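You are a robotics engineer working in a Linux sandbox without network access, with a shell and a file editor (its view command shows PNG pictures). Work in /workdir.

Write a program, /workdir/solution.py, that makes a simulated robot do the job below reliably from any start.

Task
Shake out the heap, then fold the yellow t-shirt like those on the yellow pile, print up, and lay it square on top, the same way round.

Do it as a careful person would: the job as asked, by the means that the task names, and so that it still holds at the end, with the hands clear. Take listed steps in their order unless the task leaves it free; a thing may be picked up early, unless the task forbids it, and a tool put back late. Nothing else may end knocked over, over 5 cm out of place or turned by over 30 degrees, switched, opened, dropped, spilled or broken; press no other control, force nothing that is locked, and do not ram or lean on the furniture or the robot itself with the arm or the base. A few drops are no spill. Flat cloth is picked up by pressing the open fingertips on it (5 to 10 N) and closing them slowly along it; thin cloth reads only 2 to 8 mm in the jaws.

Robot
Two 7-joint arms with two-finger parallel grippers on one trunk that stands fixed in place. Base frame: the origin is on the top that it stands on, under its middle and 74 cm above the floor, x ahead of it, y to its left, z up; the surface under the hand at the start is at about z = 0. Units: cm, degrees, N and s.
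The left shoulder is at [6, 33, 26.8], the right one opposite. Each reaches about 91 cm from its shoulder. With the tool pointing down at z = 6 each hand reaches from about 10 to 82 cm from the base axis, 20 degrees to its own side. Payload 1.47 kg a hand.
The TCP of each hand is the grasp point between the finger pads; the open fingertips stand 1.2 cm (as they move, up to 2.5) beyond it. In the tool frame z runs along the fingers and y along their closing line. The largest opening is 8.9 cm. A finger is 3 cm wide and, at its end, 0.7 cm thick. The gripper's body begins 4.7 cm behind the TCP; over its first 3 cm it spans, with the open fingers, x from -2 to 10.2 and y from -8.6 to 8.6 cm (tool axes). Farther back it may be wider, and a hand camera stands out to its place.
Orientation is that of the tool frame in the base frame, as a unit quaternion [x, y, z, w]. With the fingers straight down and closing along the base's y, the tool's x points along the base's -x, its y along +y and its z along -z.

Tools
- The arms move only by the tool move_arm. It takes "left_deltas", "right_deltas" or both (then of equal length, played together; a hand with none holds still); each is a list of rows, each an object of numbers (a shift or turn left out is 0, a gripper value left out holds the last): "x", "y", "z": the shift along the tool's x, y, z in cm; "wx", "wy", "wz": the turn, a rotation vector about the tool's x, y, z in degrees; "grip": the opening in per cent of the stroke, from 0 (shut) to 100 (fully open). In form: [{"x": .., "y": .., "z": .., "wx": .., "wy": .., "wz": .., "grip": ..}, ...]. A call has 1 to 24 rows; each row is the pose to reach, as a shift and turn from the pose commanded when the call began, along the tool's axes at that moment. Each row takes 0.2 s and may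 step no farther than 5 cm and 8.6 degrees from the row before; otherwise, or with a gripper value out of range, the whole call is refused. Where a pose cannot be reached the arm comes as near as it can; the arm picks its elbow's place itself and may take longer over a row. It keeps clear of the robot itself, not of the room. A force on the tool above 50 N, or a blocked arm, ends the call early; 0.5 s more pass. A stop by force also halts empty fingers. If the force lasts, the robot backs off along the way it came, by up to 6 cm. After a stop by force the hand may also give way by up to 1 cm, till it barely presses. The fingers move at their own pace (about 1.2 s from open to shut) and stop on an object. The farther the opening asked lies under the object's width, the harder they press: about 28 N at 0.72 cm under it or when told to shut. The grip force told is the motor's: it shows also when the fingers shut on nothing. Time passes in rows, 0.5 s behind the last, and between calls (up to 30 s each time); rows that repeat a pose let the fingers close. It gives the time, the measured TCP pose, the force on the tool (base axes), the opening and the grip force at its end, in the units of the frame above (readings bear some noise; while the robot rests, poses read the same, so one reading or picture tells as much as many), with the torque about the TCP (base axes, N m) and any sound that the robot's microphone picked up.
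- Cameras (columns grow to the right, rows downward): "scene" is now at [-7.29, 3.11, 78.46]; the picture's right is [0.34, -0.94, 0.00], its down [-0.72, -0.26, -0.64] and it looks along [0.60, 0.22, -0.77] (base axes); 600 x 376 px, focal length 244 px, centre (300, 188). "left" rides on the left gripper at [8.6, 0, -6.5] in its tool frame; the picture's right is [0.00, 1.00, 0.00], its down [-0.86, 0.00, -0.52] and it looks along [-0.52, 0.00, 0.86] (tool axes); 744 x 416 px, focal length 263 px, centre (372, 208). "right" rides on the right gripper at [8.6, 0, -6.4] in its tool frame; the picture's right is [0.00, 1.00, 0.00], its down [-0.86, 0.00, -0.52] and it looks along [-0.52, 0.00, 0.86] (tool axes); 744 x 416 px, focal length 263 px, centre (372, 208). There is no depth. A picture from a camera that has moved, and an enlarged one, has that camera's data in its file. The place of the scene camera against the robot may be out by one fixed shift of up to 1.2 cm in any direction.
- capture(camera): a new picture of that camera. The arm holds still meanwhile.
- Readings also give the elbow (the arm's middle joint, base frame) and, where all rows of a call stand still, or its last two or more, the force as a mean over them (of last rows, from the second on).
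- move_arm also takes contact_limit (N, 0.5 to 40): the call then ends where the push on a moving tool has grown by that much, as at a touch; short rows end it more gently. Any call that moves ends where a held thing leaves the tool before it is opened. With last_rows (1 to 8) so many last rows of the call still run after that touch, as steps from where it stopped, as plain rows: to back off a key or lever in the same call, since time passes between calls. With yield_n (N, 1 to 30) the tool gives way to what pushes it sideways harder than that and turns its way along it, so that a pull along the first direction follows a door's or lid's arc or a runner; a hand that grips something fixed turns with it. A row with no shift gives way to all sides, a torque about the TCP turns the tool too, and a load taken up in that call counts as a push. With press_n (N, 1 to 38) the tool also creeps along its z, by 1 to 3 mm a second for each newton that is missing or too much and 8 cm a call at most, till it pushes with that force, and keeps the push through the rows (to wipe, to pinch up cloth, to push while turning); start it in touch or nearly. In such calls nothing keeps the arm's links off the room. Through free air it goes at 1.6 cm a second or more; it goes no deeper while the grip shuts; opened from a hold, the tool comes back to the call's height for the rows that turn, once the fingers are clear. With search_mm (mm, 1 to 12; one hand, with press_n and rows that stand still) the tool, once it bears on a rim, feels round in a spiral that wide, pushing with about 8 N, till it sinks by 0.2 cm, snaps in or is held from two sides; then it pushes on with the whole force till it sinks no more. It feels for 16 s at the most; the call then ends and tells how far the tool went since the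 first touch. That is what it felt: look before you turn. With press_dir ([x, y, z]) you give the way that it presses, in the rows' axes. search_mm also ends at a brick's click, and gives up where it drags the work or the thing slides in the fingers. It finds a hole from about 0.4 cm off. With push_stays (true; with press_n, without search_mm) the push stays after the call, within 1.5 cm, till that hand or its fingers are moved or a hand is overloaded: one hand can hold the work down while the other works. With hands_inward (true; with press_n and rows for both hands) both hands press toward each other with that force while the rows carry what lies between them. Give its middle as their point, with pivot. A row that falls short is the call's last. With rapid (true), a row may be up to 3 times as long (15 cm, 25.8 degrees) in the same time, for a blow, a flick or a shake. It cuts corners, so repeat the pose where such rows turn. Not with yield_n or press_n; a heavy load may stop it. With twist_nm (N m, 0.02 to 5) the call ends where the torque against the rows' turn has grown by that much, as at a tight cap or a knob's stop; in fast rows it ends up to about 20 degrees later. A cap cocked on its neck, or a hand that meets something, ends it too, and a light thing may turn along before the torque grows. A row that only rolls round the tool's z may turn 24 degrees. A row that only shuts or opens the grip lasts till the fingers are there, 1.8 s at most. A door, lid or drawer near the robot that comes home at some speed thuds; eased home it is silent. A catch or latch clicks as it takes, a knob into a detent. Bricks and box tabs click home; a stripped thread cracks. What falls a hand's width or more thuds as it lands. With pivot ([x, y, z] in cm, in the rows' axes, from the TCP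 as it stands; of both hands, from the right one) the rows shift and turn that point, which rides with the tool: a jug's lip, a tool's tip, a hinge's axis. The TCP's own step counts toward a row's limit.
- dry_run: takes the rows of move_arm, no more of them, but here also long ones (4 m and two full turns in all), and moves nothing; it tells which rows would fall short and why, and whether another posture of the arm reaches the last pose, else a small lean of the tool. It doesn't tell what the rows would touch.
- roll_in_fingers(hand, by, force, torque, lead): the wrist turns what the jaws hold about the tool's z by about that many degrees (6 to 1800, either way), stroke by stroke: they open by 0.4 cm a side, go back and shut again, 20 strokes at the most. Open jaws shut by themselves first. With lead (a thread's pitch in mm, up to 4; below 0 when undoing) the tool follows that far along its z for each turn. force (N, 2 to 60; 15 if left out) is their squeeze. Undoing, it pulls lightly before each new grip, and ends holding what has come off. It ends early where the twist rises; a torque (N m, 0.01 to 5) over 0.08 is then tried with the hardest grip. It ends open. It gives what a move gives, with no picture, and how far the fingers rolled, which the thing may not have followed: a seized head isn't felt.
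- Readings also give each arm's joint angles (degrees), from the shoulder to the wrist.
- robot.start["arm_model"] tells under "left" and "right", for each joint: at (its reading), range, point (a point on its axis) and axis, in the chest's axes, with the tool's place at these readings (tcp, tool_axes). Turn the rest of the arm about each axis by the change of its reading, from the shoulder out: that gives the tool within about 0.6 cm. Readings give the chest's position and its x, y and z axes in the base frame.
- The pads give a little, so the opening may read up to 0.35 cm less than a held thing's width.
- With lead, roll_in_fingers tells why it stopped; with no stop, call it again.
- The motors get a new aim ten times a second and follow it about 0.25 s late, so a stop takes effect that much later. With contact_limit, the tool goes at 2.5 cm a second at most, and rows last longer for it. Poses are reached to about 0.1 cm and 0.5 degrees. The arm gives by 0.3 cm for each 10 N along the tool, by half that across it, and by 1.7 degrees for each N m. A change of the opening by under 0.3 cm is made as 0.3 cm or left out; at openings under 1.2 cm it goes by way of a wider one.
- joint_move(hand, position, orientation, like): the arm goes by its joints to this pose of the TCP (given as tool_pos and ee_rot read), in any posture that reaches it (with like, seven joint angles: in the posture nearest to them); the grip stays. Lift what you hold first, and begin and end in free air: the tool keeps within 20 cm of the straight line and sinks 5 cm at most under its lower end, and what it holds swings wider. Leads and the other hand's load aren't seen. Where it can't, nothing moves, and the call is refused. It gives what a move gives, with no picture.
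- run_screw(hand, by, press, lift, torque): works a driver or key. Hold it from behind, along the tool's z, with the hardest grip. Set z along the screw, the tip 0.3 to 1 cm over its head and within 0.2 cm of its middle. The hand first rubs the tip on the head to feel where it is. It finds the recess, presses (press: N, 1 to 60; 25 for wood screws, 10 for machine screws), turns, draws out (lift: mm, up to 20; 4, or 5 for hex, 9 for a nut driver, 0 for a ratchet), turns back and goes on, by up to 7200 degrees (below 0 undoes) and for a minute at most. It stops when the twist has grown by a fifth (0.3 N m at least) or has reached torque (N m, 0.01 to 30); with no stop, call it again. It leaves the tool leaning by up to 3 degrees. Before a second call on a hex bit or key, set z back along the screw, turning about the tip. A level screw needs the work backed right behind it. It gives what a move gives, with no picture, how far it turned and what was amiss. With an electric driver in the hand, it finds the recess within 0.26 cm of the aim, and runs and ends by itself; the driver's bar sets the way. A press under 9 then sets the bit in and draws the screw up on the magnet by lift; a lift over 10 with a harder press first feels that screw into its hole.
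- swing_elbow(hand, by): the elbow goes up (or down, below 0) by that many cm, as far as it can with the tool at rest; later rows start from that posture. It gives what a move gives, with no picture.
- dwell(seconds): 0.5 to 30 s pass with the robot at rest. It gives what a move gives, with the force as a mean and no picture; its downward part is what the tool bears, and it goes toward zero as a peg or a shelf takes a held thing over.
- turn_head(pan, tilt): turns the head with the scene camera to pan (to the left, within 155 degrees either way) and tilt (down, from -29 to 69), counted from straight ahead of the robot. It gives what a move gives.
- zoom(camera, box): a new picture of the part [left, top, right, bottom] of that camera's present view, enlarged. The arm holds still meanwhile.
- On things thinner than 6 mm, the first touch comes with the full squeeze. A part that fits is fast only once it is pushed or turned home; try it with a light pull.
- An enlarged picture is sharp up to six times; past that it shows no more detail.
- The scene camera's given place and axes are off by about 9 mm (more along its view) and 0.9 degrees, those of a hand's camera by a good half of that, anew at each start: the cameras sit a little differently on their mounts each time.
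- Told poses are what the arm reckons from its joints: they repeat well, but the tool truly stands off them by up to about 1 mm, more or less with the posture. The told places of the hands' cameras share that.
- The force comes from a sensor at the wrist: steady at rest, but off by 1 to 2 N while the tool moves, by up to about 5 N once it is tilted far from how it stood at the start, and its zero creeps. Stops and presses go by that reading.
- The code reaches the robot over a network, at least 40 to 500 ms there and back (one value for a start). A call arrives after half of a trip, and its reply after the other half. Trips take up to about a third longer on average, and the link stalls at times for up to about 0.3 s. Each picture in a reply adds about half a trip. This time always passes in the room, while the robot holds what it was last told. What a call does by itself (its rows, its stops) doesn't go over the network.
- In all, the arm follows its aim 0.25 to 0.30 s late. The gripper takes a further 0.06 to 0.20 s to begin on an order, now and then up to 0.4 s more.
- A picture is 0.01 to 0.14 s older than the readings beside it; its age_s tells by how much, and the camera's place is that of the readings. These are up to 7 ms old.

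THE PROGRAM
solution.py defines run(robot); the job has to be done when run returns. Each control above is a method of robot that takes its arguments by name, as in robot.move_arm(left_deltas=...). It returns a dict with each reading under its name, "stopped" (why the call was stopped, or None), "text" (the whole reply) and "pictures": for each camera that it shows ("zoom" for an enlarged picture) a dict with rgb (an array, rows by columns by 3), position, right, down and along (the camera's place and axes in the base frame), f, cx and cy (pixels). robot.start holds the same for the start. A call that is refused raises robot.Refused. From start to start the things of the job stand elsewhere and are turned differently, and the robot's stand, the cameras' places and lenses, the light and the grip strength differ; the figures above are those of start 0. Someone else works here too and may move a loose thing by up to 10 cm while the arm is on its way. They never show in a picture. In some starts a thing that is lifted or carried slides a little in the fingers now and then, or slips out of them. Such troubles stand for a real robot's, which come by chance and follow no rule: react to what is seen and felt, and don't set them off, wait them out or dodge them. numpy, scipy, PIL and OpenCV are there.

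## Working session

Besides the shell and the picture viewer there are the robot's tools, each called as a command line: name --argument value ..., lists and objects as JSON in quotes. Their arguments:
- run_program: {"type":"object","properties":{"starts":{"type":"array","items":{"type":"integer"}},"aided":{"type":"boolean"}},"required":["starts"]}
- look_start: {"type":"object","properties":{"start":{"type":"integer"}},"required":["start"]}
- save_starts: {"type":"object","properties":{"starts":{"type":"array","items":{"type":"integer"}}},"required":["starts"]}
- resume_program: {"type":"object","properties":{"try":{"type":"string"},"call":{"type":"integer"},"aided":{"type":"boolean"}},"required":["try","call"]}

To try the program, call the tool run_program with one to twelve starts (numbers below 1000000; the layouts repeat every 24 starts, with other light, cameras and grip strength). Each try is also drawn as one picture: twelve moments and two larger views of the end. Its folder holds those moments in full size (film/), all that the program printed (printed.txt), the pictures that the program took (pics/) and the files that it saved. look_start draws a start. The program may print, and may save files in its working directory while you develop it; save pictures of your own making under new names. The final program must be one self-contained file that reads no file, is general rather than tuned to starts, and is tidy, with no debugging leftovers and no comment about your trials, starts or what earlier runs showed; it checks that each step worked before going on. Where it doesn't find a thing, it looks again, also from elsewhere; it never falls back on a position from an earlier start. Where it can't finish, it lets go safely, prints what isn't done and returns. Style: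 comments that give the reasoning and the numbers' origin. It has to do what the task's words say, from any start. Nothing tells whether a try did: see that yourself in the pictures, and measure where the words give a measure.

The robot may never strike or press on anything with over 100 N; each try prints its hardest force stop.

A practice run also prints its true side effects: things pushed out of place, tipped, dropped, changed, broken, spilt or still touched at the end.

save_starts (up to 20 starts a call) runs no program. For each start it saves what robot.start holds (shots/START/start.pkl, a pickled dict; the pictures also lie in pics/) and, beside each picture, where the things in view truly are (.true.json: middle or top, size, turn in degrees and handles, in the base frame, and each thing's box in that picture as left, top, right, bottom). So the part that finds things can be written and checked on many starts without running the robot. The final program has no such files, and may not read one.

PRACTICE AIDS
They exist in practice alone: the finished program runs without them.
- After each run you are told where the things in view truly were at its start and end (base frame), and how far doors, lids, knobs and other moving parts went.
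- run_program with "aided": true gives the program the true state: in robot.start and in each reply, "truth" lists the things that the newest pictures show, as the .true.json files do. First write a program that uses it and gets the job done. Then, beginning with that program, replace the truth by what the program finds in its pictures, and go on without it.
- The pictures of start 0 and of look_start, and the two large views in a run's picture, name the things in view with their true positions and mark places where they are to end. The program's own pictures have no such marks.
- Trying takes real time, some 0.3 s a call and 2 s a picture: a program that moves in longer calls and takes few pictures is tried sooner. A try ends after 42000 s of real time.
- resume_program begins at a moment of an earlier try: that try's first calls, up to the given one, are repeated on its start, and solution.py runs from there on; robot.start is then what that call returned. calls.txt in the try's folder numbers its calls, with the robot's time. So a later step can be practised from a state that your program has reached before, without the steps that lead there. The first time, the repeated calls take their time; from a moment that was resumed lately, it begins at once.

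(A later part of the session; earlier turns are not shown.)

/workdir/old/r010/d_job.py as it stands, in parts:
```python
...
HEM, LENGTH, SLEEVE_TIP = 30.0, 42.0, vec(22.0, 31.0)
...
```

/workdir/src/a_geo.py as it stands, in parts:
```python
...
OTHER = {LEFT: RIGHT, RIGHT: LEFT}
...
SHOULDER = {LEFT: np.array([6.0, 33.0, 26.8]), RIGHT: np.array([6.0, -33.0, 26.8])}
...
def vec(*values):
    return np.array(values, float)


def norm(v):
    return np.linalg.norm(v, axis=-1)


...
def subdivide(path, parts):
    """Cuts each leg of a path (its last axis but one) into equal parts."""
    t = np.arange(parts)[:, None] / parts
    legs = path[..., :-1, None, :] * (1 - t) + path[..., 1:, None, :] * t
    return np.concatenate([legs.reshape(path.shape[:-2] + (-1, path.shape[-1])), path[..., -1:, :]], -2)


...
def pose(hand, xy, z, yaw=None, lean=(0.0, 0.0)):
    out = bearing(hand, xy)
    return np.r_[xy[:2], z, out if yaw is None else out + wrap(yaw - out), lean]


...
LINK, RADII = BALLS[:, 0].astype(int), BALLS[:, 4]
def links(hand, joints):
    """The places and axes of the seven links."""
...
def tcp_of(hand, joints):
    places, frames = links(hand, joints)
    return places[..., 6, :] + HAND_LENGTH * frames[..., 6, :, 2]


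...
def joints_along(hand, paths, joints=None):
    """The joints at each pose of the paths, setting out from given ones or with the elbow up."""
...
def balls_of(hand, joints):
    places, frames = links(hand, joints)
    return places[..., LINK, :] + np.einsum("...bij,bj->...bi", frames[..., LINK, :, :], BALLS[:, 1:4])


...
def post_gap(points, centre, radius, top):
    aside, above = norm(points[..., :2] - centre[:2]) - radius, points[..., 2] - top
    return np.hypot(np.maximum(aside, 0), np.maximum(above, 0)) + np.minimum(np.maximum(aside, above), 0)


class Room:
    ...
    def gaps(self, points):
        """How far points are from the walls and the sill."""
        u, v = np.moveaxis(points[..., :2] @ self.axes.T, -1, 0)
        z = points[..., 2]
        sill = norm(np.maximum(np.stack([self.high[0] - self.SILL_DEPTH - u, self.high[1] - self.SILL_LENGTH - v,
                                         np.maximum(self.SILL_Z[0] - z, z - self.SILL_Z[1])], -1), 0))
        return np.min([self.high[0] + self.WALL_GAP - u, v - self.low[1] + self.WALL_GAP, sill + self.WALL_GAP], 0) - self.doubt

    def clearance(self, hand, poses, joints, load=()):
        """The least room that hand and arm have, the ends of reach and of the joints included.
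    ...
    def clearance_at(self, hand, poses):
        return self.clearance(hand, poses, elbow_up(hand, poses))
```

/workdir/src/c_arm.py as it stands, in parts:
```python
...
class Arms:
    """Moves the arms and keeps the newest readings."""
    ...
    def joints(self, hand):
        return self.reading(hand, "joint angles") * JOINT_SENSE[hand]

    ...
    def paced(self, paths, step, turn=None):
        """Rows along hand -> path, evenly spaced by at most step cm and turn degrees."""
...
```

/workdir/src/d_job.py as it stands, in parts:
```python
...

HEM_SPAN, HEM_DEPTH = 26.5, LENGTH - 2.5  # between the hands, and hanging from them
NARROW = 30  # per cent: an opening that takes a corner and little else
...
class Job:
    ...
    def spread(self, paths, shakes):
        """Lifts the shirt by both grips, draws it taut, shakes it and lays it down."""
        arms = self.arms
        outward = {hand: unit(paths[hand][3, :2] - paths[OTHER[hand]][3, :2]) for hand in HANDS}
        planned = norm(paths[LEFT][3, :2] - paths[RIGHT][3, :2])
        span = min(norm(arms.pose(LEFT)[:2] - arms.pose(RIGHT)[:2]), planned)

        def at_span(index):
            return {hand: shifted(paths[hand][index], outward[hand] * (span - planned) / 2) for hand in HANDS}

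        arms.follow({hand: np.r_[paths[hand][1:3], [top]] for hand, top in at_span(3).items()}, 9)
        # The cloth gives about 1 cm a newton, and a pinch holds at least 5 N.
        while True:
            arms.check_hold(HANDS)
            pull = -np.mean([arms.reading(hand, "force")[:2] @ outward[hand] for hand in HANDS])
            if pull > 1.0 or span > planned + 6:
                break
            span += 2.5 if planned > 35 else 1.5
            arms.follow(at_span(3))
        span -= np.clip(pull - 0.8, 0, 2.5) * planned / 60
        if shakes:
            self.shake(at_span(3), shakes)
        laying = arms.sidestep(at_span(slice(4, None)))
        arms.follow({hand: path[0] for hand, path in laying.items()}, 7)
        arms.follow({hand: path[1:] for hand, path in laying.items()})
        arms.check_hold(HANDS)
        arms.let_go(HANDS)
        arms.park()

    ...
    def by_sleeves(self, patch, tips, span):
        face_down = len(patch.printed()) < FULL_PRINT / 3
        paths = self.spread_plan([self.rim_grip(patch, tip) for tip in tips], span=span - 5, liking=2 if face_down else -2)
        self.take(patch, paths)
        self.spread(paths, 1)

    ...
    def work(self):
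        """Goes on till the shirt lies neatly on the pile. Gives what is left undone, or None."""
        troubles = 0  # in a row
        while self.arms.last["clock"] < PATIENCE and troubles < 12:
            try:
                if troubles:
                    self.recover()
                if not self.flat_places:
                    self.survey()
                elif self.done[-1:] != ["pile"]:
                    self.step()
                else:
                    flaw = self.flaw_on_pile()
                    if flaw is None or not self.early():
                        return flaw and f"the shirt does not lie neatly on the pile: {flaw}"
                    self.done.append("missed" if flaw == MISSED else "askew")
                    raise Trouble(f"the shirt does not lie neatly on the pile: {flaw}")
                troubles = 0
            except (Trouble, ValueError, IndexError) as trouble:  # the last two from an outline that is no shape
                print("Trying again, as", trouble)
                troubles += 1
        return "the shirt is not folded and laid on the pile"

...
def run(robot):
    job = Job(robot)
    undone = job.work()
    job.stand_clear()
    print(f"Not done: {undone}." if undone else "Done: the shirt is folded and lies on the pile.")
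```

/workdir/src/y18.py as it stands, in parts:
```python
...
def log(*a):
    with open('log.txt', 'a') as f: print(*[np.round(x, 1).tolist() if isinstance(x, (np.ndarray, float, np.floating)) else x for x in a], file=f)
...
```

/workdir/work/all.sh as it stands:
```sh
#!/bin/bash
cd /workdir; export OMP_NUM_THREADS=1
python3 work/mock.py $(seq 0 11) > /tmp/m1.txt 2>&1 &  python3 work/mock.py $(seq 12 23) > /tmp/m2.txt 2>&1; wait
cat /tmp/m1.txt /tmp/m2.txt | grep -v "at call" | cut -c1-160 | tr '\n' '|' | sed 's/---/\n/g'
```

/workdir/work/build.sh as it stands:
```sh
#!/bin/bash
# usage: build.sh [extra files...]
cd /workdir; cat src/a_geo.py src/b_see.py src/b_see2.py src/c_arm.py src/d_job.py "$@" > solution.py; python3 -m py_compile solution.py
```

```bash
cd /workdir; cat work/why.sh; for s in 13 9 23; do echo "=== $s"; grep -n -B7 "TROUBLE" /tmp/mock/$s/log.txt | grep -v "pic\|realign" | cut -c1-260 | head -40; done; grep -A1 "^room" /tmp/mock/13/log.txt | cut -c1-900; grep FACE /tmp/mock/13/log.txt | cut -c1-200
```

```text
#!/bin/bash
for s in "$@"; do echo == $s; grep "^room\|FLAT\|SHIRT" /tmp/mock/$s/log.txt | cut -c1-60 | tr '\n' ' ' | cut -c1-400; echo; grep -v "pic\|realign" /tmp/mock/$s/log.txt | grep -B4 -m1 "TROUBLE" | sed 's/F \[[^]]*\]//g' | cut -c1-260; grep -A22 Traceback /tmp/mock/$s/log.txt | grep ", in " | tr '\n' ' ' | sed 's/File "[^"]*", //g'; echo; done
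=== 13
173->> spread
174-[103 t=143.1 r=23] move {'rapid': True} L 7 [45.7, 4.9, 56.8, -119.9, 11.4, -20.2] w 0.4 F [-0.0, 0.0, 0] el 0 c 4.1 j [18, -2, 10, 68, 12, 93, -88] R 7 [19.2, 4.9, 56.8, -44.8, -5.4, 11.8] w 0.4 F [0.0, -0.0, 0] el 2 c 3.7 j [10, -8, 44, 67, 18, 112, 108]
175-[104 t=143.9 r=23] move  L 1 [46.5, 4.9, 56.8, -119.9, 11.3, -20.2] w 0.4 F [-0.0, -0.0, 0] el 0 c 3.7 j [18, 0, 10, 67, 12, 93, -88] R 1 [18.5, 4.9, 56.8, -44.9, -5.4, 11.8] w 0.4 F [0.0, 0.0, 0] el 3 c 3.9 j [10, -9, 44, 67, 19, 112, 108] 
176-[105 t=144.7 r=23] move  L 1 [47.2, 4.9, 56.8, -119.9, 11.3, -20.2] w 0.4 F [-0.3, -0.0, 0] el 0 c 3.4 j [18, 2, 10, 65, 12, 94, -89] R 1 [17.8, 4.9, 56.8, -44.9, -5.5, 11.7] w 0.4 F [0.3, 0.0, 0] el 3 c 4.0 j [11, -10, 44, 68, 20, 112, 108] 
177-[106 t=145.5 r=23] move  L 1 [48.0, 4.9, 56.8, -119.9, 11.4, -20.2] w 0.4 F [-1.5, -0.0, 0] el 0 c 3.0 j [18, 3, 10, 63, 12, 94, -89] R 1 [17.0, 4.9, 56.8, -44.9, -5.3, 11.8] w 0.4 F [1.5, 0.0, 0] el 3 c 4.2 j [11, -11, 44, 69, 21, 112, 108] 
178-[107 t=146.9 r=23] move {'rapid': True} L 4 [43.8, -18.7, 46.8, -119.8, 10.2, -28.5] w 0.4 F [-1.3, -0.0, 0] el 1 c 4.9 j [34, 14, 21, 72, 4, 66, -68] R 4 [13.2, -18.7, 46.8, -44.8, -7.1, 7.0] w 0.4 F [1.3, 0.0, 0] el 10 c 7.8 j [17, -54, 8, 115, 19, 121, 
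179-   need -0.8
180:<< TROUBLE spread there is no room for the arms there
181:<< TROUBLE by_hem there is no room for the arms there
--
549->> spread
550-[333 t=477.6 r=65] move {'rapid': True} L 7 [19.2, 4.9, 56.8, -44.9, 0.0, -0.0] w 0.4 F [0.0, -0.0, 0] el 3 c 4.6 j [32, -14, 23, 70, 7, 123, 13] R 7 [45.7, 4.9, 56.8, 60.0, 21.8, 20.7] w 0.4 F [-0.0, 0.0, 0] el 0 c 4.4 j [15, 2, 30, 70, -1, 79, -16] 
551-[334 t=478.4 r=65] move  L 1 [18.5, 4.9, 56.8, -45.0, 0.0, -0.0] w 0.4 F [0.0, -0.0, 0] el 3 c 4.7 j [32, -15, 23, 71, 7, 123, 13] R 1 [46.5, 4.9, 56.8, 60.0, 21.7, 20.7] w 0.4 F [-0.0, 0.0, 0] el 0 c 4.0 j [15, 3, 30, 68, -2, 79, -16] 
552-[335 t=479.2 r=65] move  L 1 [17.8, 4.9, 56.8, -45.0, 0.0, -0.0] w 0.4 F [0.6, -0.0, 0] el 3 c 4.4 j [32, -16, 24, 72, 8, 123, 14] R 1 [47.2, 4.9, 56.8, 60.0, 21.7, 20.7] w 0.4 F [-0.6, 0.0, 0] el 0 c 3.7 j [15, 5, 30, 67, -3, 79, -16] 
553-[336 t=480.0 r=65] move  L 1 [17.0, 4.9, 56.8, -45.0, 0.0, -0.0] w 0.4 F [1.8, -0.0, 0] el 3 c 4.0 j [32, -17, 24, 72, 8, 123, 15] R 1 [48.0, 4.9, 56.8, 60.0, 21.8, 20.7] w 0.4 F [-1.8, 0.0, 0] el 1 c 3.4 j [16, 6, 30, 65, -3, 80, -16] 
554-[337 t=481.4 r=65] move {'rapid': True} L 4 [17.2, -18.7, 46.8, -45.0, 2.4, -9.7] w 0.4 F [1.4, -0.0, 0] el 2 c 0.3 j [42, 10, 42, 70, -8, 92, 38] R 4 [47.8, -18.7, 46.8, 60.0, 0.0, 0.0] w 0.4 F [-1.4, 0.0, 0] el 0 c 3.5 j [1, -1, 17, 78, 0, 103, -41] 
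555-   need -0.7
556:<< TROUBLE spread there is no room for the arms there
557:<< TROUBLE by_hem there is no room for the arms there
=== 9
115-[68 t=99.7 r=18] move {'rapid': True} L 8 [22.8, 22.0, 48.6, 53.5, 0.0, 0.0] w 0.4 F [0.0, -0.0, 0] el 12 c 7.9 j [-5, -45, 15, 107, 12, 117, 64] R 8 [53.5, -8.6, 48.6, 151.6, 17.5, -9.6] w 0.4 F [-0.0, 0.0, 0] el 0 c 3.6 j [26, 10, 11, 66, -20, 95, -118] 
116-[69 t=100.5 r=18] move  L 1 [21.9, 22.9, 48.6, 53.3, 0.0, 0.0] w 0.4 F [0.0, -0.0, 0] el 12 c 8.0 j [-5, -47, 14, 108, 11, 118, 63] R 1 [54.4, -9.6, 48.6, 151.5, 17.7, -9.6] w 0.4 F [-0.0, 0.0, 0] el 0 c 3.5 j [26, 10, 10, 66, -20, 95, -119] 
117-[70 t=101.3 r=18] move  L 1 [21.1, 23.8, 48.6, 53.5, 0.0, 0.0] w 0.4 F [0.3, -0.3, 0] el 12 c 7.9 j [-4, -48, 12, 109, 10, 119, 62] R 1 [55.3, -10.4, 48.6, 151.4, 17.5, -9.6] w 0.4 F [-0.3, 0.3, 0] el 0 c 3.0 j [25, 11, 10, 65, -20, 94, -120] 
118-[71 t=102.1 r=18] move  L 1 [20.2, 24.7, 48.6, 53.4, 0.0, 0.0] w 0.4 F [1.7, -1.7, 0] el 11 c 7.9 j [-4, -50, 11, 109, 10, 120, 62] R 1 [56.2, -11.3, 48.6, 151.6, 17.6, -9.4] w 0.4 F [-1.7, 1.7, 0] el 0 c 1.7 j [24, 12, 9, 64, -19, 94, -122] 
119-[72 t=103.5 r=18] move {'rapid': True} L 4 [20.6, 24.2, 48.6, 53.5, 0.0, 0.0] w 0.4 F [1.0, -1.0, 0] el 12 c 7.9 j [-4, -49, 12, 109, 10, 119, 62] R 4 [55.8, -10.9, 48.6, 151.4, 17.6, -9.6] w 0.4 F [-1.0, 1.0, 0] el 0 c 2.3 j [24, 12, 10, 65, -20, 94, -121
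120-[73 t=104.9 r=18] move {'rapid': True} L 4 [34.4, 38.0, 38.6, 53.4, 0.0, 0.0] w 0.4 F [1.0, -1.0, 0] el 1 c 7.8 j [-6, -35, -2, 122, -1, 93, 45] R 4 [69.5, 2.9, 38.6, 151.5, 38.8, 3.5] w 0.4 F [-1.0, 1.0, 0] el 1 c 2.9 j [27, 27, 9, 70, -29, 51, -105] 
121-   need -1.0
122:<< TROUBLE spread there is no room for the arms there
123:<< TROUBLE by_sleeves there is no room for the arms there
--
385->> carry
386-[236 t=352.4 r=37] move {'rapid': True} R 7 [34.8, 8.5, 12.8, 107.0, 4.8, 11.9] w 2.67 F [-0.0, 0.0, 0] el 1 c 7.8 j [39, 8, 16, 130, 2, 30, -54] 
389-[238 t=354.0 r=37] move  R 4 [35.1, 8.5, 4.1, 106.9, 4.8, 11.9] w 5.34 F [-0.0, 0.0, 0] el 2 c 4.5 j [41, 20, 13, 132, -3, 16, -51] 
390-[239 t=356.4 r=37] move {'press_n': 7, 'press_dir': [-0.17260902096195316, -0.13925554857579553, 0.9750969275274177]} R 3 [35.1, 8.5, 4.0, 106.9, 4.8, 11.9] w 5.34 F [-0.0, 0.0, 7] el 2 c 4.5 j [41, 20, 13, 132, -3, 16, -51] 
391-[240 t=359.4 r=37] move {'press_n': 7, 'press_dir': [-0.17260902096195316, -0.13925554857579553, 0.9750969275274177]} R 6 [37.6, 9.2, 3.5, 106.9, 4.8, 11.9] w 0.4 F [-0.0, 0.0, 7] el 2 c 5.0 j [40, 23, 12, 127, -4, 18, -53] 
392:<< TROUBLE carry the pinch has not taken all of the packet's layers
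393:<< TROUBLE stack the pinch has not taken all of the packet's layers
=== 23
148->> spread
149-[95 t=136.2 r=17] move {'rapid': True} L 7 [43.4, 4.6, 56.8, -180.1, 15.9, -12.1] w 0.4 F [-0.0, -0.0, 0] el 1 c 4.5 j [77, -5, -36, 70, -4, 94, -140] R 7 [17.8, -2.2, 56.8, 44.9, 0.0, -0.0] w 0.4 F [0.0, 0.0, 0] el 3 c 3.8 j [23, -12, 35, 67, 8, 123, 16] 
150-[96 t=137.0 r=17] move  L 1 [44.1, 4.8, 56.8, -180.1, 16.0, -12.1] w 0.4 F [-0.0, -0.0, 0] el 1 c 4.3 j [76, -4, -37, 69, -3, 94, -142] R 1 [17.1, -2.5, 56.8, 44.8, 0.0, -0.0] w 0.4 F [0.0, 0.0, 0] el 3 c 3.9 j [23, -13, 34, 68, 9, 123, 16] 
151-[97 t=137.8 r=17] move  L 1 [44.8, 5.0, 56.8, -180.1, 15.9, -12.1] w 0.4 F [-0.4, -0.1, 0] el 0 c 4.0 j [75, -3, -38, 68, -2, 94, -143] R 1 [16.3, -2.7, 56.8, 44.9, 0.0, -0.0] w 0.4 F [0.4, 0.1, 0] el 4 c 4.1 j [23, -14, 34, 68, 10, 123, 16] 
152-[98 t=138.6 r=17] move  L 1 [45.6, 5.2, 56.8, -180.2, 15.9, -12.1] w 0.4 F [-1.6, -0.4, 0] el 0 c 3.7 j [75, -1, -39, 67, 0, 94, -145] R 1 [15.6, -2.9, 56.8, 44.8, 0.0, -0.0] w 0.4 F [1.6, 0.4, 0] el 4 c 4.3 j [23, -15, 34, 69, 10, 123, 17] 
153-[99 t=140.0 r=17] move {'rapid': True} L 4 [45.5, -19.7, 46.8, -180.1, 22.7, -26.7] w 0.4 F [-1.3, -0.4, 0] el 2 c 4.5 j [80, 14, -32, 77, 8, 56, -131] R 4 [15.9, -27.6, 46.8, 44.9, -4.4, -2.5] w 0.4 F [1.3, 0.4, 0] el 0 c 7.8 j [28, -53, 0, 114, 0, 124, -
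154-   need -0.7
155:<< TROUBLE spread there is no room for the arms there
156:<< TROUBLE by_hem there is no room for the arms there
--
220-[140 t=204.1 r=20] move  L 1 [22.7, 23.6, 48.6, 53.6, 0.0, -0.0] w 0.4 F [0.0, -0.0, 0] el 5 c 8.0 j [14, -44, 6, 108, 5, 115, 74] R 1 [53.6, -7.3, 48.6, -71.5, 16.5, -2.7] w 0.4 F [-0.0, 0.0, 0] el 3 c 2.1 j [-6, 13, 50, 67, -23, 93, 110] 
221-[141 t=204.9 r=20] move  L 1 [21.8, 24.5, 48.6, 53.5, 0.0, -0.0] w 0.4 F [0.0, -0.0, 0] el 4 c 7.9 j [14, -46, 5, 109, 4, 116, 73] R 1 [54.5, -8.2, 48.6, -71.7, 16.6, -2.6] w 0.4 F [-0.0, 0.0, 0] el 3 c 0.9 j [-7, 14, 50, 66, -23, 93, 109] 
222-[142 t=205.7 r=20] move  L 1 [20.9, 25.4, 48.6, 53.5, 0.0, -0.0] w 0.4 F [1.2, -1.2, 0] el 4 c 7.9 j [14, -47, 4, 110, 4, 118, 72] R 1 [55.4, -9.1, 48.6, -71.5, 16.6, -2.7] w 0.4 F [-1.2, 1.2, 0] el 3 c -0.4 j [-7, 14, 49, 65, -24, 94, 108] 
223-[143 t=207.9 r=20] move {'rapid': True} L 8 [21.2, 25.2, 48.6, 53.6, 0.0, -0.0] w 0.4 F [0.8, -0.8, 0] el 4 c 7.9 j [14, -47, 5, 110, 4, 117, 72] R 8 [55.2, -8.8, 48.6, -71.5, 16.5, -2.7] w 0.4 F [-0.8, 0.8, 0] el 3 c -0.0 j [-9, 15, 53, 65, -25, 94, 108] 
224-[144 t=209.1 r=20] move {'rapid': True} L 3 [33.0, 39.0, 38.6, 53.5, 0.0, -0.0] w 0.4 F [0.8, -0.8, 0] el 7 c 7.8 j [13, -40, -16, 124, -10, 95, 54] R 3 [67.0, 4.9, 38.6, -71.6, 32.9, 8.8] w 0.4 F [-0.8, 0.8, 0] el 6 c 1.3 j [4, 32, 47, 68, -44, 60, 125] 
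225-[145 t=210.6 r=20] swin {'by': 1.3982657798805889} R 0 [67.0, 4.9, 38.6, -71.6, 32.9, 8.8] w 0.4 F [-0.8, 0.8, 0] el 0 c 1.4 j [36, 26, -1, 70, -13, 52, 111] 
226-   need -0.7
227:<< TROUBLE spread there is no room for the arms there
228:<< TROUBLE shake_out there is no room for the arms there
room 0.0 [-22.0, -74.0] [58.0, 46.0] 
places [(-22.8, -180, [8.0, 2.0]), (-7.2, -165, [27.0, 8.0]), (-8.9, -150, [26.0, 12.0]), (-18.4, -135, [12.0, 6.0]), (-16.1, -120, [19.0, 5.0]), (-5.9, -105, [29.0, 14.0]), (2.2, -90, [32.0, 6.0]), (-1.5, -75, [30.0, -6.0]), (-4.5, -60, [31.0, -2.0]), (-6.5, -45, [28.0, 4.0]), (-9.6, -30, [28.0, -9.0]), (-8.9, -15, [29.0, -6.0]), (-7.3, 0, [28.0, -2.0]), (-5.6, 15, [27.0, 5.0]), (-8.4, 30, [27.0, 11.0]), (-12.4, 45, [26.0, 14.0]), (-0.2, 60, [28.0, 3.0]), (-7.6, 75, [30.0, 8.0]), (-3.6, 90, [34.0, 7.0]), (-0.6, 105, [32.0, 6.0]), (-3.1, 120, [30.0, -11.0]), (-9.8, 135, [27.0, -14.0]), (-20.3, 150, [11.0, -8.0]), (-24.6, 165, [9.0, -4.0])]
   FACE [7.1, 42.6] -24.4 mis 1.38 open [] neck 42.7 straight False smooth True False []
   FACE [39.5, -19.3] 92.6 mis 0.84 open [-1] neck 47.2 straight False smooth True False ['shaken']
   FACE [5.3, -4.4] 13.9 mis 1.17 open [1, -1] neck 42.2 straight False smooth False False ['shaken', 'sleeves']
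   FACE [3.5, 18.3] -29.6 mis 1.3 open [1, -1] neck 49.2 straight False smooth True False ['shaken', 'sleeves', 'hem']
   FACE [5.3, -10.4] 28.5 mis 1.36 open [-1] neck 43.0 straight False smooth True False []
   FACE [41.4, -16.2] 107.6 mis 1.02 open [-1] neck 45.6 straight False smooth True False ['shaken']
   FACE [2.6, -3.9] 15.4 mis 1.18 open [1, -1] neck 42.3 straight False smooth False False ['shaken', 'sleeves']
   FACE [35.4, -10.4] 103.1 mis 0.2 open [1, -1] neck 43.7 straight True smooth True True ['shaken', 'sleeves', 'hem']
   FACE [35.7, -10.3] 103.9 mis 0.2 open [-1] neck 43.7 straight True smooth True False ['shaken', 'sleeves', 'hem', 'side']
   FACE [32.7, 23.3] -77.2 mis 1.05 open [1] neck 46.1 straight False smooth True False ['shaken']
   FACE [4.2, -7.7] 18.0 mis 1.17 open [1, -1] neck 42.2 straight False smooth False False ['shaken', 'sleeves']
   FACE [33.3, -8.9] 105.8 mis 0.18 open [1, -1] neck 43.7 straight True smooth True False ['shaken', 'sleeves', 'hem']
   FACE [2.5, -10.3] 30.4 mis 1.16 open [1, -1] neck 42.2 straight False smooth False False ['shaken', 'sleeves', 'hem', 'sleeves']
   FACE [14.5, 28.6] -46.5 mis 1.09 open [1, -1] neck 48.5 straight False smooth True False ['shaken', 'sleeves', 'hem', 'sleeves', 'hem']
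   FACE [6.0, -11.2] 30.4 mis 1.36 open [-1] neck 43.0 straight False smooth True False []
   FACE [56.3, -11.0] 142.9 mis 1.11 open [1, -1] neck 43.5 straight False smooth True False ['shaken']
   FACE [5.6, -2.4] 13.9 mis 1.18 open [1, -1] neck 42.2 straight False smooth False False ['shaken', 'sleeves']
   FACE [30.6, -15.2] 88.5 mis 0.4 open [1, -1] neck 44.1 straight False smooth True False ['shaken', 'sleeves', 'hem']
   FACE [25.9, 17.4] -76.1 mis 0.19 open [1, -1] neck 43.7 straight True smooth True True ['shaken', 'sleeves', 'hem', 'hem']
   FACE [25.6, 17.2] -75.0 mis 0.21 open [-1] neck 43.7 straight True smooth True True ['shaken', 'sleeves', 'hem', 'hem', 'side']
   FACE [25.8, 17.4] -75.8 mis 0.27 open [] neck 43.7 straight True smooth True True ['shaken', 'sleeves', 'hem', 'hem', 'side', 'side']
   FACE [5.6, -22.7] 29.2 mis 1.36 open [-1] neck 43.0 straight False smooth True False []
   FACE [39.2, -16.3] 91.9 mis 1.0 open [-1] neck 44.3 straight False smooth True False ['shaken']
   FACE [4.2, -2.1] 14.2 mis 1.17 open [1, -1] neck 42.2 straight False smooth False False ['shaken', 'sleeves']
   FACE [32.3, -14.6] 91.5 mis 0.19 open [1, -1] neck 43.6 straight True smooth True True ['shaken', 'sleeves', 'hem']
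   FACE [32.4, -14.6] 91.9 mis 0.21 open [-1] neck 43.7 straight True smooth True True ['shaken', 'sleeves', 'hem', 'side']
   FACE [32.5, -14.7] 91.9 mis 0.27 open [] neck 43.7 straight True smooth True True ['shaken', 'sleeves', 'hem', 'side', 'side']
```

```bash
cd /workdir; cat > work/t66.py <<'EOF'
import re,glob,numpy as np
for d in sorted(glob.glob('/workdir/runs/01[67]_*')):
    L=open(d+'/log.txt').read().split('\n'); out=[]
    for i,l in enumerate(L):
        if l.startswith('>> by_hem') or l.startswith('>> by_sleeves'):
            j=next((k for k in range(i,len(L)) if L[k].startswith('>> spread')),None)
            if j is None or j-i>60: continue
            sp=[]
            for k in range(j+1,j+12):
                m=re.findall(r'[LR] (\d+) (\[[^\]]*\]) w',L[k])
                if len(m)==2:
                    a,b=(np.array(eval(x[1])) for x in m); sp.append(round(float(np.linalg.norm(a[:2]-b[:2])),1))
                    if a[2]<6: break
            out.append(f"{l[6:9]} {sp[0]}>{max(sp)}>{sp[-1]}")
    print(d[-11:],*out,sep='  ')
EOF
python3 work/t66.py
cat > /tmp/diag.py <<'EOF'


_follow = Arms.follow
def follow(self, paths, step=4.5, turn=None, grips=None, exact=2.0):
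    try: return _follow(self, paths, step, turn, grips, exact)
    except Trouble as e:
        if 'no room' in str(e):
            for hand, track in self.paced(paths, step, turn).items():
                path = subdivide(np.vstack([self.pose(hand), track]), 2); j = joints_along(hand, path[None], self.joints(hand))[0]
                c = self.room.clearance(hand, path, j); i = c.argmin(); b = balls_of(hand, j[i]); pl, fr = links(hand, j[i])
                w = self.room.gaps(b) - RADII
                parts = dict(wall=(w.min(), int(w.argmin())), own=(np.where(LINK == 6, post_gap(b, SHOULDER[hand], 6, 33), 99) - RADII).min(), other=(post_gap(b, SHOULDER[OTHER[hand]], 8, 36) - RADII).min(), mast=(post_gap(b, vec(0, 0), 2.5, 90) - RADII).min(), reach=64 - norm(pl[5] - SHOULDER[hand]), miss=norm(tcp_of(hand, j[i]) - path[i, :3]), table=(b[:, 2] - RADII)[RADII > 2].min())
                print('DIAG', hand, i, len(path), path[i].round(), c[i].round(1), j[i].round(), {k: np.round(v, 1).tolist() for k, v in parts.items()}, 'up', self.room.clearance_at(hand, path[i]).round(1))
        raise
Arms.follow = follow
EOF
work/build.sh src/y18.py /tmp/diag.py; export OMP_NUM_THREADS=1; (python3 work/mock.py 13 > /tmp/a.txt &  python3 work/mock.py 9 23 > /tmp/b.txt; wait); grep -h "DIAG\|---" /tmp/a.txt /tmp/b.txt
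```

```text
/016_start0  sle 35.4>37.6>35.7
/016_start1  hem 26.0>29.4>29.0
016_start12  sle 36.4>38.9>38.2  hem 26.3>27.8>27.1
016_start13  sle 34.4>46.9>46.0  hem 26.1>29.4>28.7
016_start15  sle 43.4>48.3>46.7  hem 26.2>30.9>30.2
016_start17  sle 36.8>41.5>41.3  hem 26.5>28.0>27.9
016_start20  sle 43.5>48.2>46.4  hem 26.3>29.5>29.5
016_start22  sle 39.6>47.4>46.9  hem 26.3>29.4>29.2
/016_start3  sle 39.8>47.6>47.3  hem 26.2>31.0>30.7
/016_start4  sle 43.4>50.8>49.6  hem 26.0>29.4>29.0  sle 34.0>39.2>38.7  hem 26.1>29.4>28.9
/016_start5  sle 25.5>27.0>25.7  sle 36.2>38.7>38.4  hem 26.1>29.4>29.1
/016_start8  sle 19.0>34.1>34.1  hem 26.7>31.0>30.3  hem 26.5>29.7>29.7  sle 20.1>40.4>39.6  hem 26.6>31.0>30.6
017_start50  sle 43.2>45.7>45.6  hem 26.5>32.4>32.0  hem 26.7>30.9>30.9
017_start54  sle 32.8>36.1>36.1  hem 26.1>29.5>29.5  sle 40.2>44.9>44.8
017_start55  sle 43.3>45.7>45.5  hem 26.3>29.4>29.0  sle 43.4>45.9>45.7
017_start57  sle 43.3>48.4>47.2  hem 26.4>28.1>27.8  sle 27.7>29.2>28.9
017_start58  sle 43.6>45.9>44.9  hem 26.1>29.6>29.6  hem 26.2>29.4>29.0
017_start59  sle 43.1>45.8>44.8  hem 26.5>31.0>30.5
017_start61  sle 43.3>45.8>44.6  hem 26.7>29.5>29.1  sle 12.6>37.7>37.7
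017_start62  sle 34.2>36.4>35.2  hem 25.5>26.9>26.9  sle 39.0>41.4>40.2  sle 37.1>38.8>38.1  sle 34.9>37.7>37.3
017_start64  sle 19.7>24.7>23.3  sle 42.4>47.6>46.3  hem 26.3>29.5>28.9
017_start66  sle 42.3>44.7>44.5  hem 26.4>30.9>30.6  sle 22.3>42.1>41.8
017_start69  sle 43.5>48.3>46.6  hem 26.4>29.5>29.2
017_start71  sle 25.5>27.2>25.9  sle 40.2>44.9>44.4  hem 26.5>31.0>30.6
--- 13
DIAG left 28 31 [  44.   22.    5. -120.   -5.   -9.] 2.6 [-10.   6.  -3. 142. -16.  36. 120.] {'wall': [2.6, 14.0], 'own': 27.2, 'other': 46.2, 'mast': 20.0, 'reach': 30.6, 'miss': 0.0, 'table': 8.5} up 2.6
DIAG right 26 31 [ 13.  19.   9. -45.  -7.   7.] -1.3 [-43. -37. 117. 117.  55.  53.  88.] {'wall': [30.7, 20.0], 'own': 38.8, 'other': 2.2, 'mast': -5.2, 'reach': 19.6, 'miss': 0.0, 'table': 11.5} up 2.2
DIAG left 6 29 [ 17.  -9.  38. -45.  -1.   1.] -0.2 [-34.  -9. -36. 100.  -6.  88. -25.] {'wall': [32.2, 20.0], 'own': 34.5, 'other': 14.1, 'mast': -0.9, 'reach': 13.2, 'miss': 0.0, 'table': 20.8} up 0.3
DIAG right 23 29 [48. 17. 10. 60.  3.  3.] -1.2 [ 32.  43.  25.  82. -20.  56.   1.] {'wall': [-1.2, 20.0], 'own': 50.4, 'other': 30.0, 'mast': 17.1, 'reach': 7.4, 'miss': 0.0, 'table': 13.4} up -1.2
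--- 9
DIAG left 26 27 [ 9. 13.  3. 53. -2. 10.] 1.5 [-23. -45. -74. 169. -56.  57. -96.] {'wall': [44.5, 15.0], 'own': 8.5, 'other': 28.3, 'mast': 1.5, 'reach': 44.2, 'miss': 0.0, 'table': 5.9} up 1.7
DIAG right 15 27 [ 56. -11.  19. 152.  18. -10.] -1.5 [  21.    9.    9.  115.  -25.   47. -106.] {'wall': [-1.5, 18.0], 'own': 40.0, 'other': 45.4, 'mast': 18.2, 'reach': 18.9, 'miss': 0.0, 'table': 20.6} up -1.5
--- 23
DIAG left 0 31 [  46.  -20.   47. -180.   23.  -27.] 4.5 [-80.  14.  32.  77.  -8.  56. 131.] {'wall': [4.5, 18.0], 'own': 52.1, 'other': 25.9, 'mast': 6.0, 'reach': 6.0, 'miss': 0.0, 'table': 20.8} up 4.5
DIAG right 25 31 [ 7.  7. 10. 45.  0.  0.] -1.2 [  1. -32.  87. 139.  43.  52.  13.] {'wall': [25.7, 0.0], 'own': 27.7, 'other': 10.6, 'mast': -4.7, 'reach': 29.2, 'miss': 0.0, 'table': 13.5} up -0.2
DIAG left 19 25 [13. 19. 10. 54. -4. 11.] 1.1 [-35. -58. -35. 175. -27.  72. -95.] {'wall': [45.1, 15.0], 'own': 4.7, 'other': 34.9, 'mast': 8.2, 'reach': 47.4, 'miss': 0.0, 'table': 12.6} up 0.7
DIAG right 18 25 [ 48. -14.  12. -72.   7.  -8.] -1.2 [ 31.   7.  -3. 130. -14.  43. 110.] {'wall': [-1.2, 20.0], 'own': 33.7, 'other': 45.3, 'mast': 18.6, 'reach': 25.0, 'miss': 0.0, 'table': 14.6} up -1.2
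```

```bash
cd /workdir; grep -h "TROUBLE" runs/01[567]_*/log.txt | cut -c1-110 | sort | uniq -c | sort -rn | head -30; for d in runs/01[567]_*; do grep -H "TROUBLE.*no room" $d/log.txt | head -3 | cut -c1-90; done
```

```text
     10 << TROUBLE measure_packet no whole folded shirt with a print is in view
      5 << TROUBLE respread there is no room for the arms there
      5 << TROUBLE fold_once there is no room for the arms there
      3 << TROUBLE respread no whole folded shirt with a print is in view
      3 << TROUBLE move_packet there is no room for the arms there
      1 << TROUBLE spread a move was stopped: stopped in row 4 (left hand): the held thing left the tool; the commande
      1 << TROUBLE spread a move was stopped: stopped in row 3 (left hand): the held thing left the tool; the commande
      1 << TROUBLE shake_out a move was stopped: stopped in row 4 (left hand): the held thing left the tool; the comma
      1 << TROUBLE move_packet the right arm fell short
      1 << TROUBLE move_packet a move was stopped: stopped (right hand): the force on the tool passed its limit at 264
      1 << TROUBLE carry the cloth is not where it was seen
      1 << TROUBLE carry a move was stopped: stopped in row 5 (right hand): the arm was blocked (upper arm on somethin
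      1 << TROUBLE by_hem a move was stopped: stopped in row 3 (left hand): the held thing left the tool; the commande
runs/016_start0/log.txt:<< TROUBLE fold_once there is no room for the arms there
runs/016_start0/log.txt:<< TROUBLE respread there is no room for the arms there
runs/016_start0/log.txt:<< TROUBLE fold_once there is no room for the arms there
runs/016_start1/log.txt:<< TROUBLE fold_once there is no room for the arms there
runs/016_start1/log.txt:<< TROUBLE respread there is no room for the arms there
runs/016_start1/log.txt:<< TROUBLE fold_once there is no room for the arms there
runs/016_start13/log.txt:<< TROUBLE move_packet there is no room for the arms there
runs/016_start20/log.txt:<< TROUBLE move_packet there is no room for the arms there
runs/016_start3/log.txt:<< TROUBLE move_packet there is no room for the arms there
runs/016_start4/log.txt:<< TROUBLE fold_once there is no room for the arms there
runs/016_start4/log.txt:<< TROUBLE respread there is no room for the arms there
```

```bash
cd /workdir; python3 - <<'EOF'
s=open('src/d_job.py').read()
s=s.replace("HEM_SPAN, HEM_DEPTH = 26.5, LENGTH - 2.5  # between the hands, and hanging from them","HEM_SPAN, HEM_DEPTH = 29.5, LENGTH - 2.5  # between the hands when taut, and hanging from them")
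s=s.replace("span=span - 5, liking","span=span - 2.5, liking")
s=s.replace("if pull > 1.0 or span > planned + 6:","if pull > 1.0 or span > planned + (6 if shakes else 3):")
open('src/d_job.py','w').write(s)
EOF
work/build.sh src/y18.py /tmp/diag.py; work/all.sh | sed 's/ s: /:/g; s/Done: the shirt is folded and lies on the pile./DONE/; s/Trying again, as/!!/g; s/the pinch has not taken all of the packet.s layers/thin/g; s/the shirt does not lie neatly on the pile: its collar is out of place/collar/g; s/[0-9]*:\(side\|across\|carry\|pile\)|//g' > /tmp/all.txt; cat /tmp/all.txt | cut -c1-600
```

```text
 0|10:shaking out|98:sleeves|120:hem|141:hem|DONE|   clock 276 cpu 34 swings 11 dev 10.2 worst (0.7, 'right carry 166')|
 1|17:shaking out|85:sleeves|109:hem|141:hem|DONE|   clock 304 cpu 38 swings 39 dev 11.3 worst (-0.8, 'right by_sleeves-spre 77')|
 2|10:shaking out|80:sleeves|102:hem|DONE|   clock 246 cpu 29 swings 18 dev 13.6 worst (1.4, 'right carry 142')|
 3|15:shaking out|86:sleeves|120:hem|!! thin|DONE|   clock 292 cpu 36 swings 49 dev 12.8 worst (0.9, 'left by_sleeves-take 68')|
 4|17:shaking out|110:sleeves|138:hem|!! collar|335:shaking out|402:sleeves|428:hem|DONE|   clock 583 cpu 59 swings 67 dev 10.1 worst (-0.1, 'left fold_across 344')|
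 5|10:shaking out|82:sleeves|105:hem|126:hem|DONE|   clock 269 cpu 31 swings 15 dev 9.9 worst (1.4, 'right carry 158')|
 6|17:shaking out|84:sleeves|113:hem|DONE|   clock 265 cpu 31 swings 37 dev 12.1 worst (0.8, 'left by_sleeves-spre 76')|
 7|10:shaking out|100:sleeves|127:hem|152:hem|DONE|   clock 303 cpu 33 swings 32 dev 9.5 worst (1.4, 'left fold_across 159')|
 8|16:shaking out|83:sleeves|107:hem|131:hem|DONE|   clock 283 cpu 34 swings 35 dev 8.9 worst (0.2, 'right carry 167')|
 9|16:shaking out|89:sleeves|112:hem|134:hem|!! collar|317:shaking out|409:sleeves|431:hem|DONE|   clock 586 cpu 59 swings 75 dev 13.6 worst (0.4, 'right by_hem-take 294')|
 10|22:shaking out|88:sleeves|116:hem|DONE|   clock 286 cpu 33 swings 56 dev 11.6 worst (0.3, 'right jm 2')|
 11|10:shaking out|99:sleeves|122:hem|!! thin|DONE|   clock 278 cpu 28 swings 12 dev 9.3 worst (2.4, 'left by_sleeves-spre 79')|
 12|17:shaking out|79:sleeves|101:hem|DONE|   clock 253 cpu 37 swings 27 dev 8.9 worst (0.8, 'right by_sleeves-spre 71')|
 13|10:shaking out|77:sleeves|101:hem|124:hem|DONE|   clock 280 cpu 46 swings 23 dev 8.7 worst (-0.2, 'left by_hem-spre 100')|
 14|18:shaking out|87:sleeves|110:hem|DONE|   clock 255 cpu 31 swings 30 dev 8.8 worst (-0.9, 'left by_hem-spre 86')|
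 15|16:shaking out|88:sleeves|110:hem|DONE|   clock 279 cpu 33 swings 43 dev 12.9 worst (0.0, 'right shake_out-take 47')|
 16|12:shaking out|75:sleeves|106:hem|DONE|   clock 247 cpu 31 swings 19 dev 13.6 worst (-0.1, 'right carry 137')|
 17|11:shaking out|100:sleeves|123:hem|!! there is no room for the arms there|123:hem|!! there is no room for the arms there|123:hem|!! there is no room for the arms there|123:sleeves|148:hem|DONE|   clock 295 cpu 45 swings 19 dev 10.3 worst (-0.2, 'right by_sleeves-spre 81')|
 18|10:shaking out|99:sleeves|121:hem|DONE|   clock 269 cpu 27 swings 17 dev 12.2 worst (1.2, 'right by_sleeves-spre 79')|
 19|10:shaking out|78:sleeves|102:hem|126:hem|DONE|   clock 267 cpu 28 swings 13 dev 13.9 worst (2.0, 'left by_hem-spre 85')|
 20|10:shaking out|75:sleeves|98:hem|127:hem|DONE|   clock 280 cpu 32 swings 30 dev 8.4 worst (1.0, 'left fold_side 130')|
 21|16:shaking out|83:sleeves|110:hem|132:hem|DONE|   clock 296 cpu 38 swings 40 dev 11.5 worst (-0.3, 'right by_sleeves-take 63')|
 22|10:shaking out|77:sleeves|105:hem|DONE|   clock 257 cpu 28 swings 21 dev 8.4 worst (1.2, 'right carry 147')|
 23|17:shaking out|103:sleeves|137:hem|DONE|   clock 280 cpu 34 swings 34 dev 12.2 worst (0.0, 'right shake_out-trai-take 38')|
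```

```bash
cd /workdir; work/build.sh src/y18.py; mkdir -p old/r018; cp src/*.py old/r018/; grep -c DIAG solution.py
```

```text
0
```

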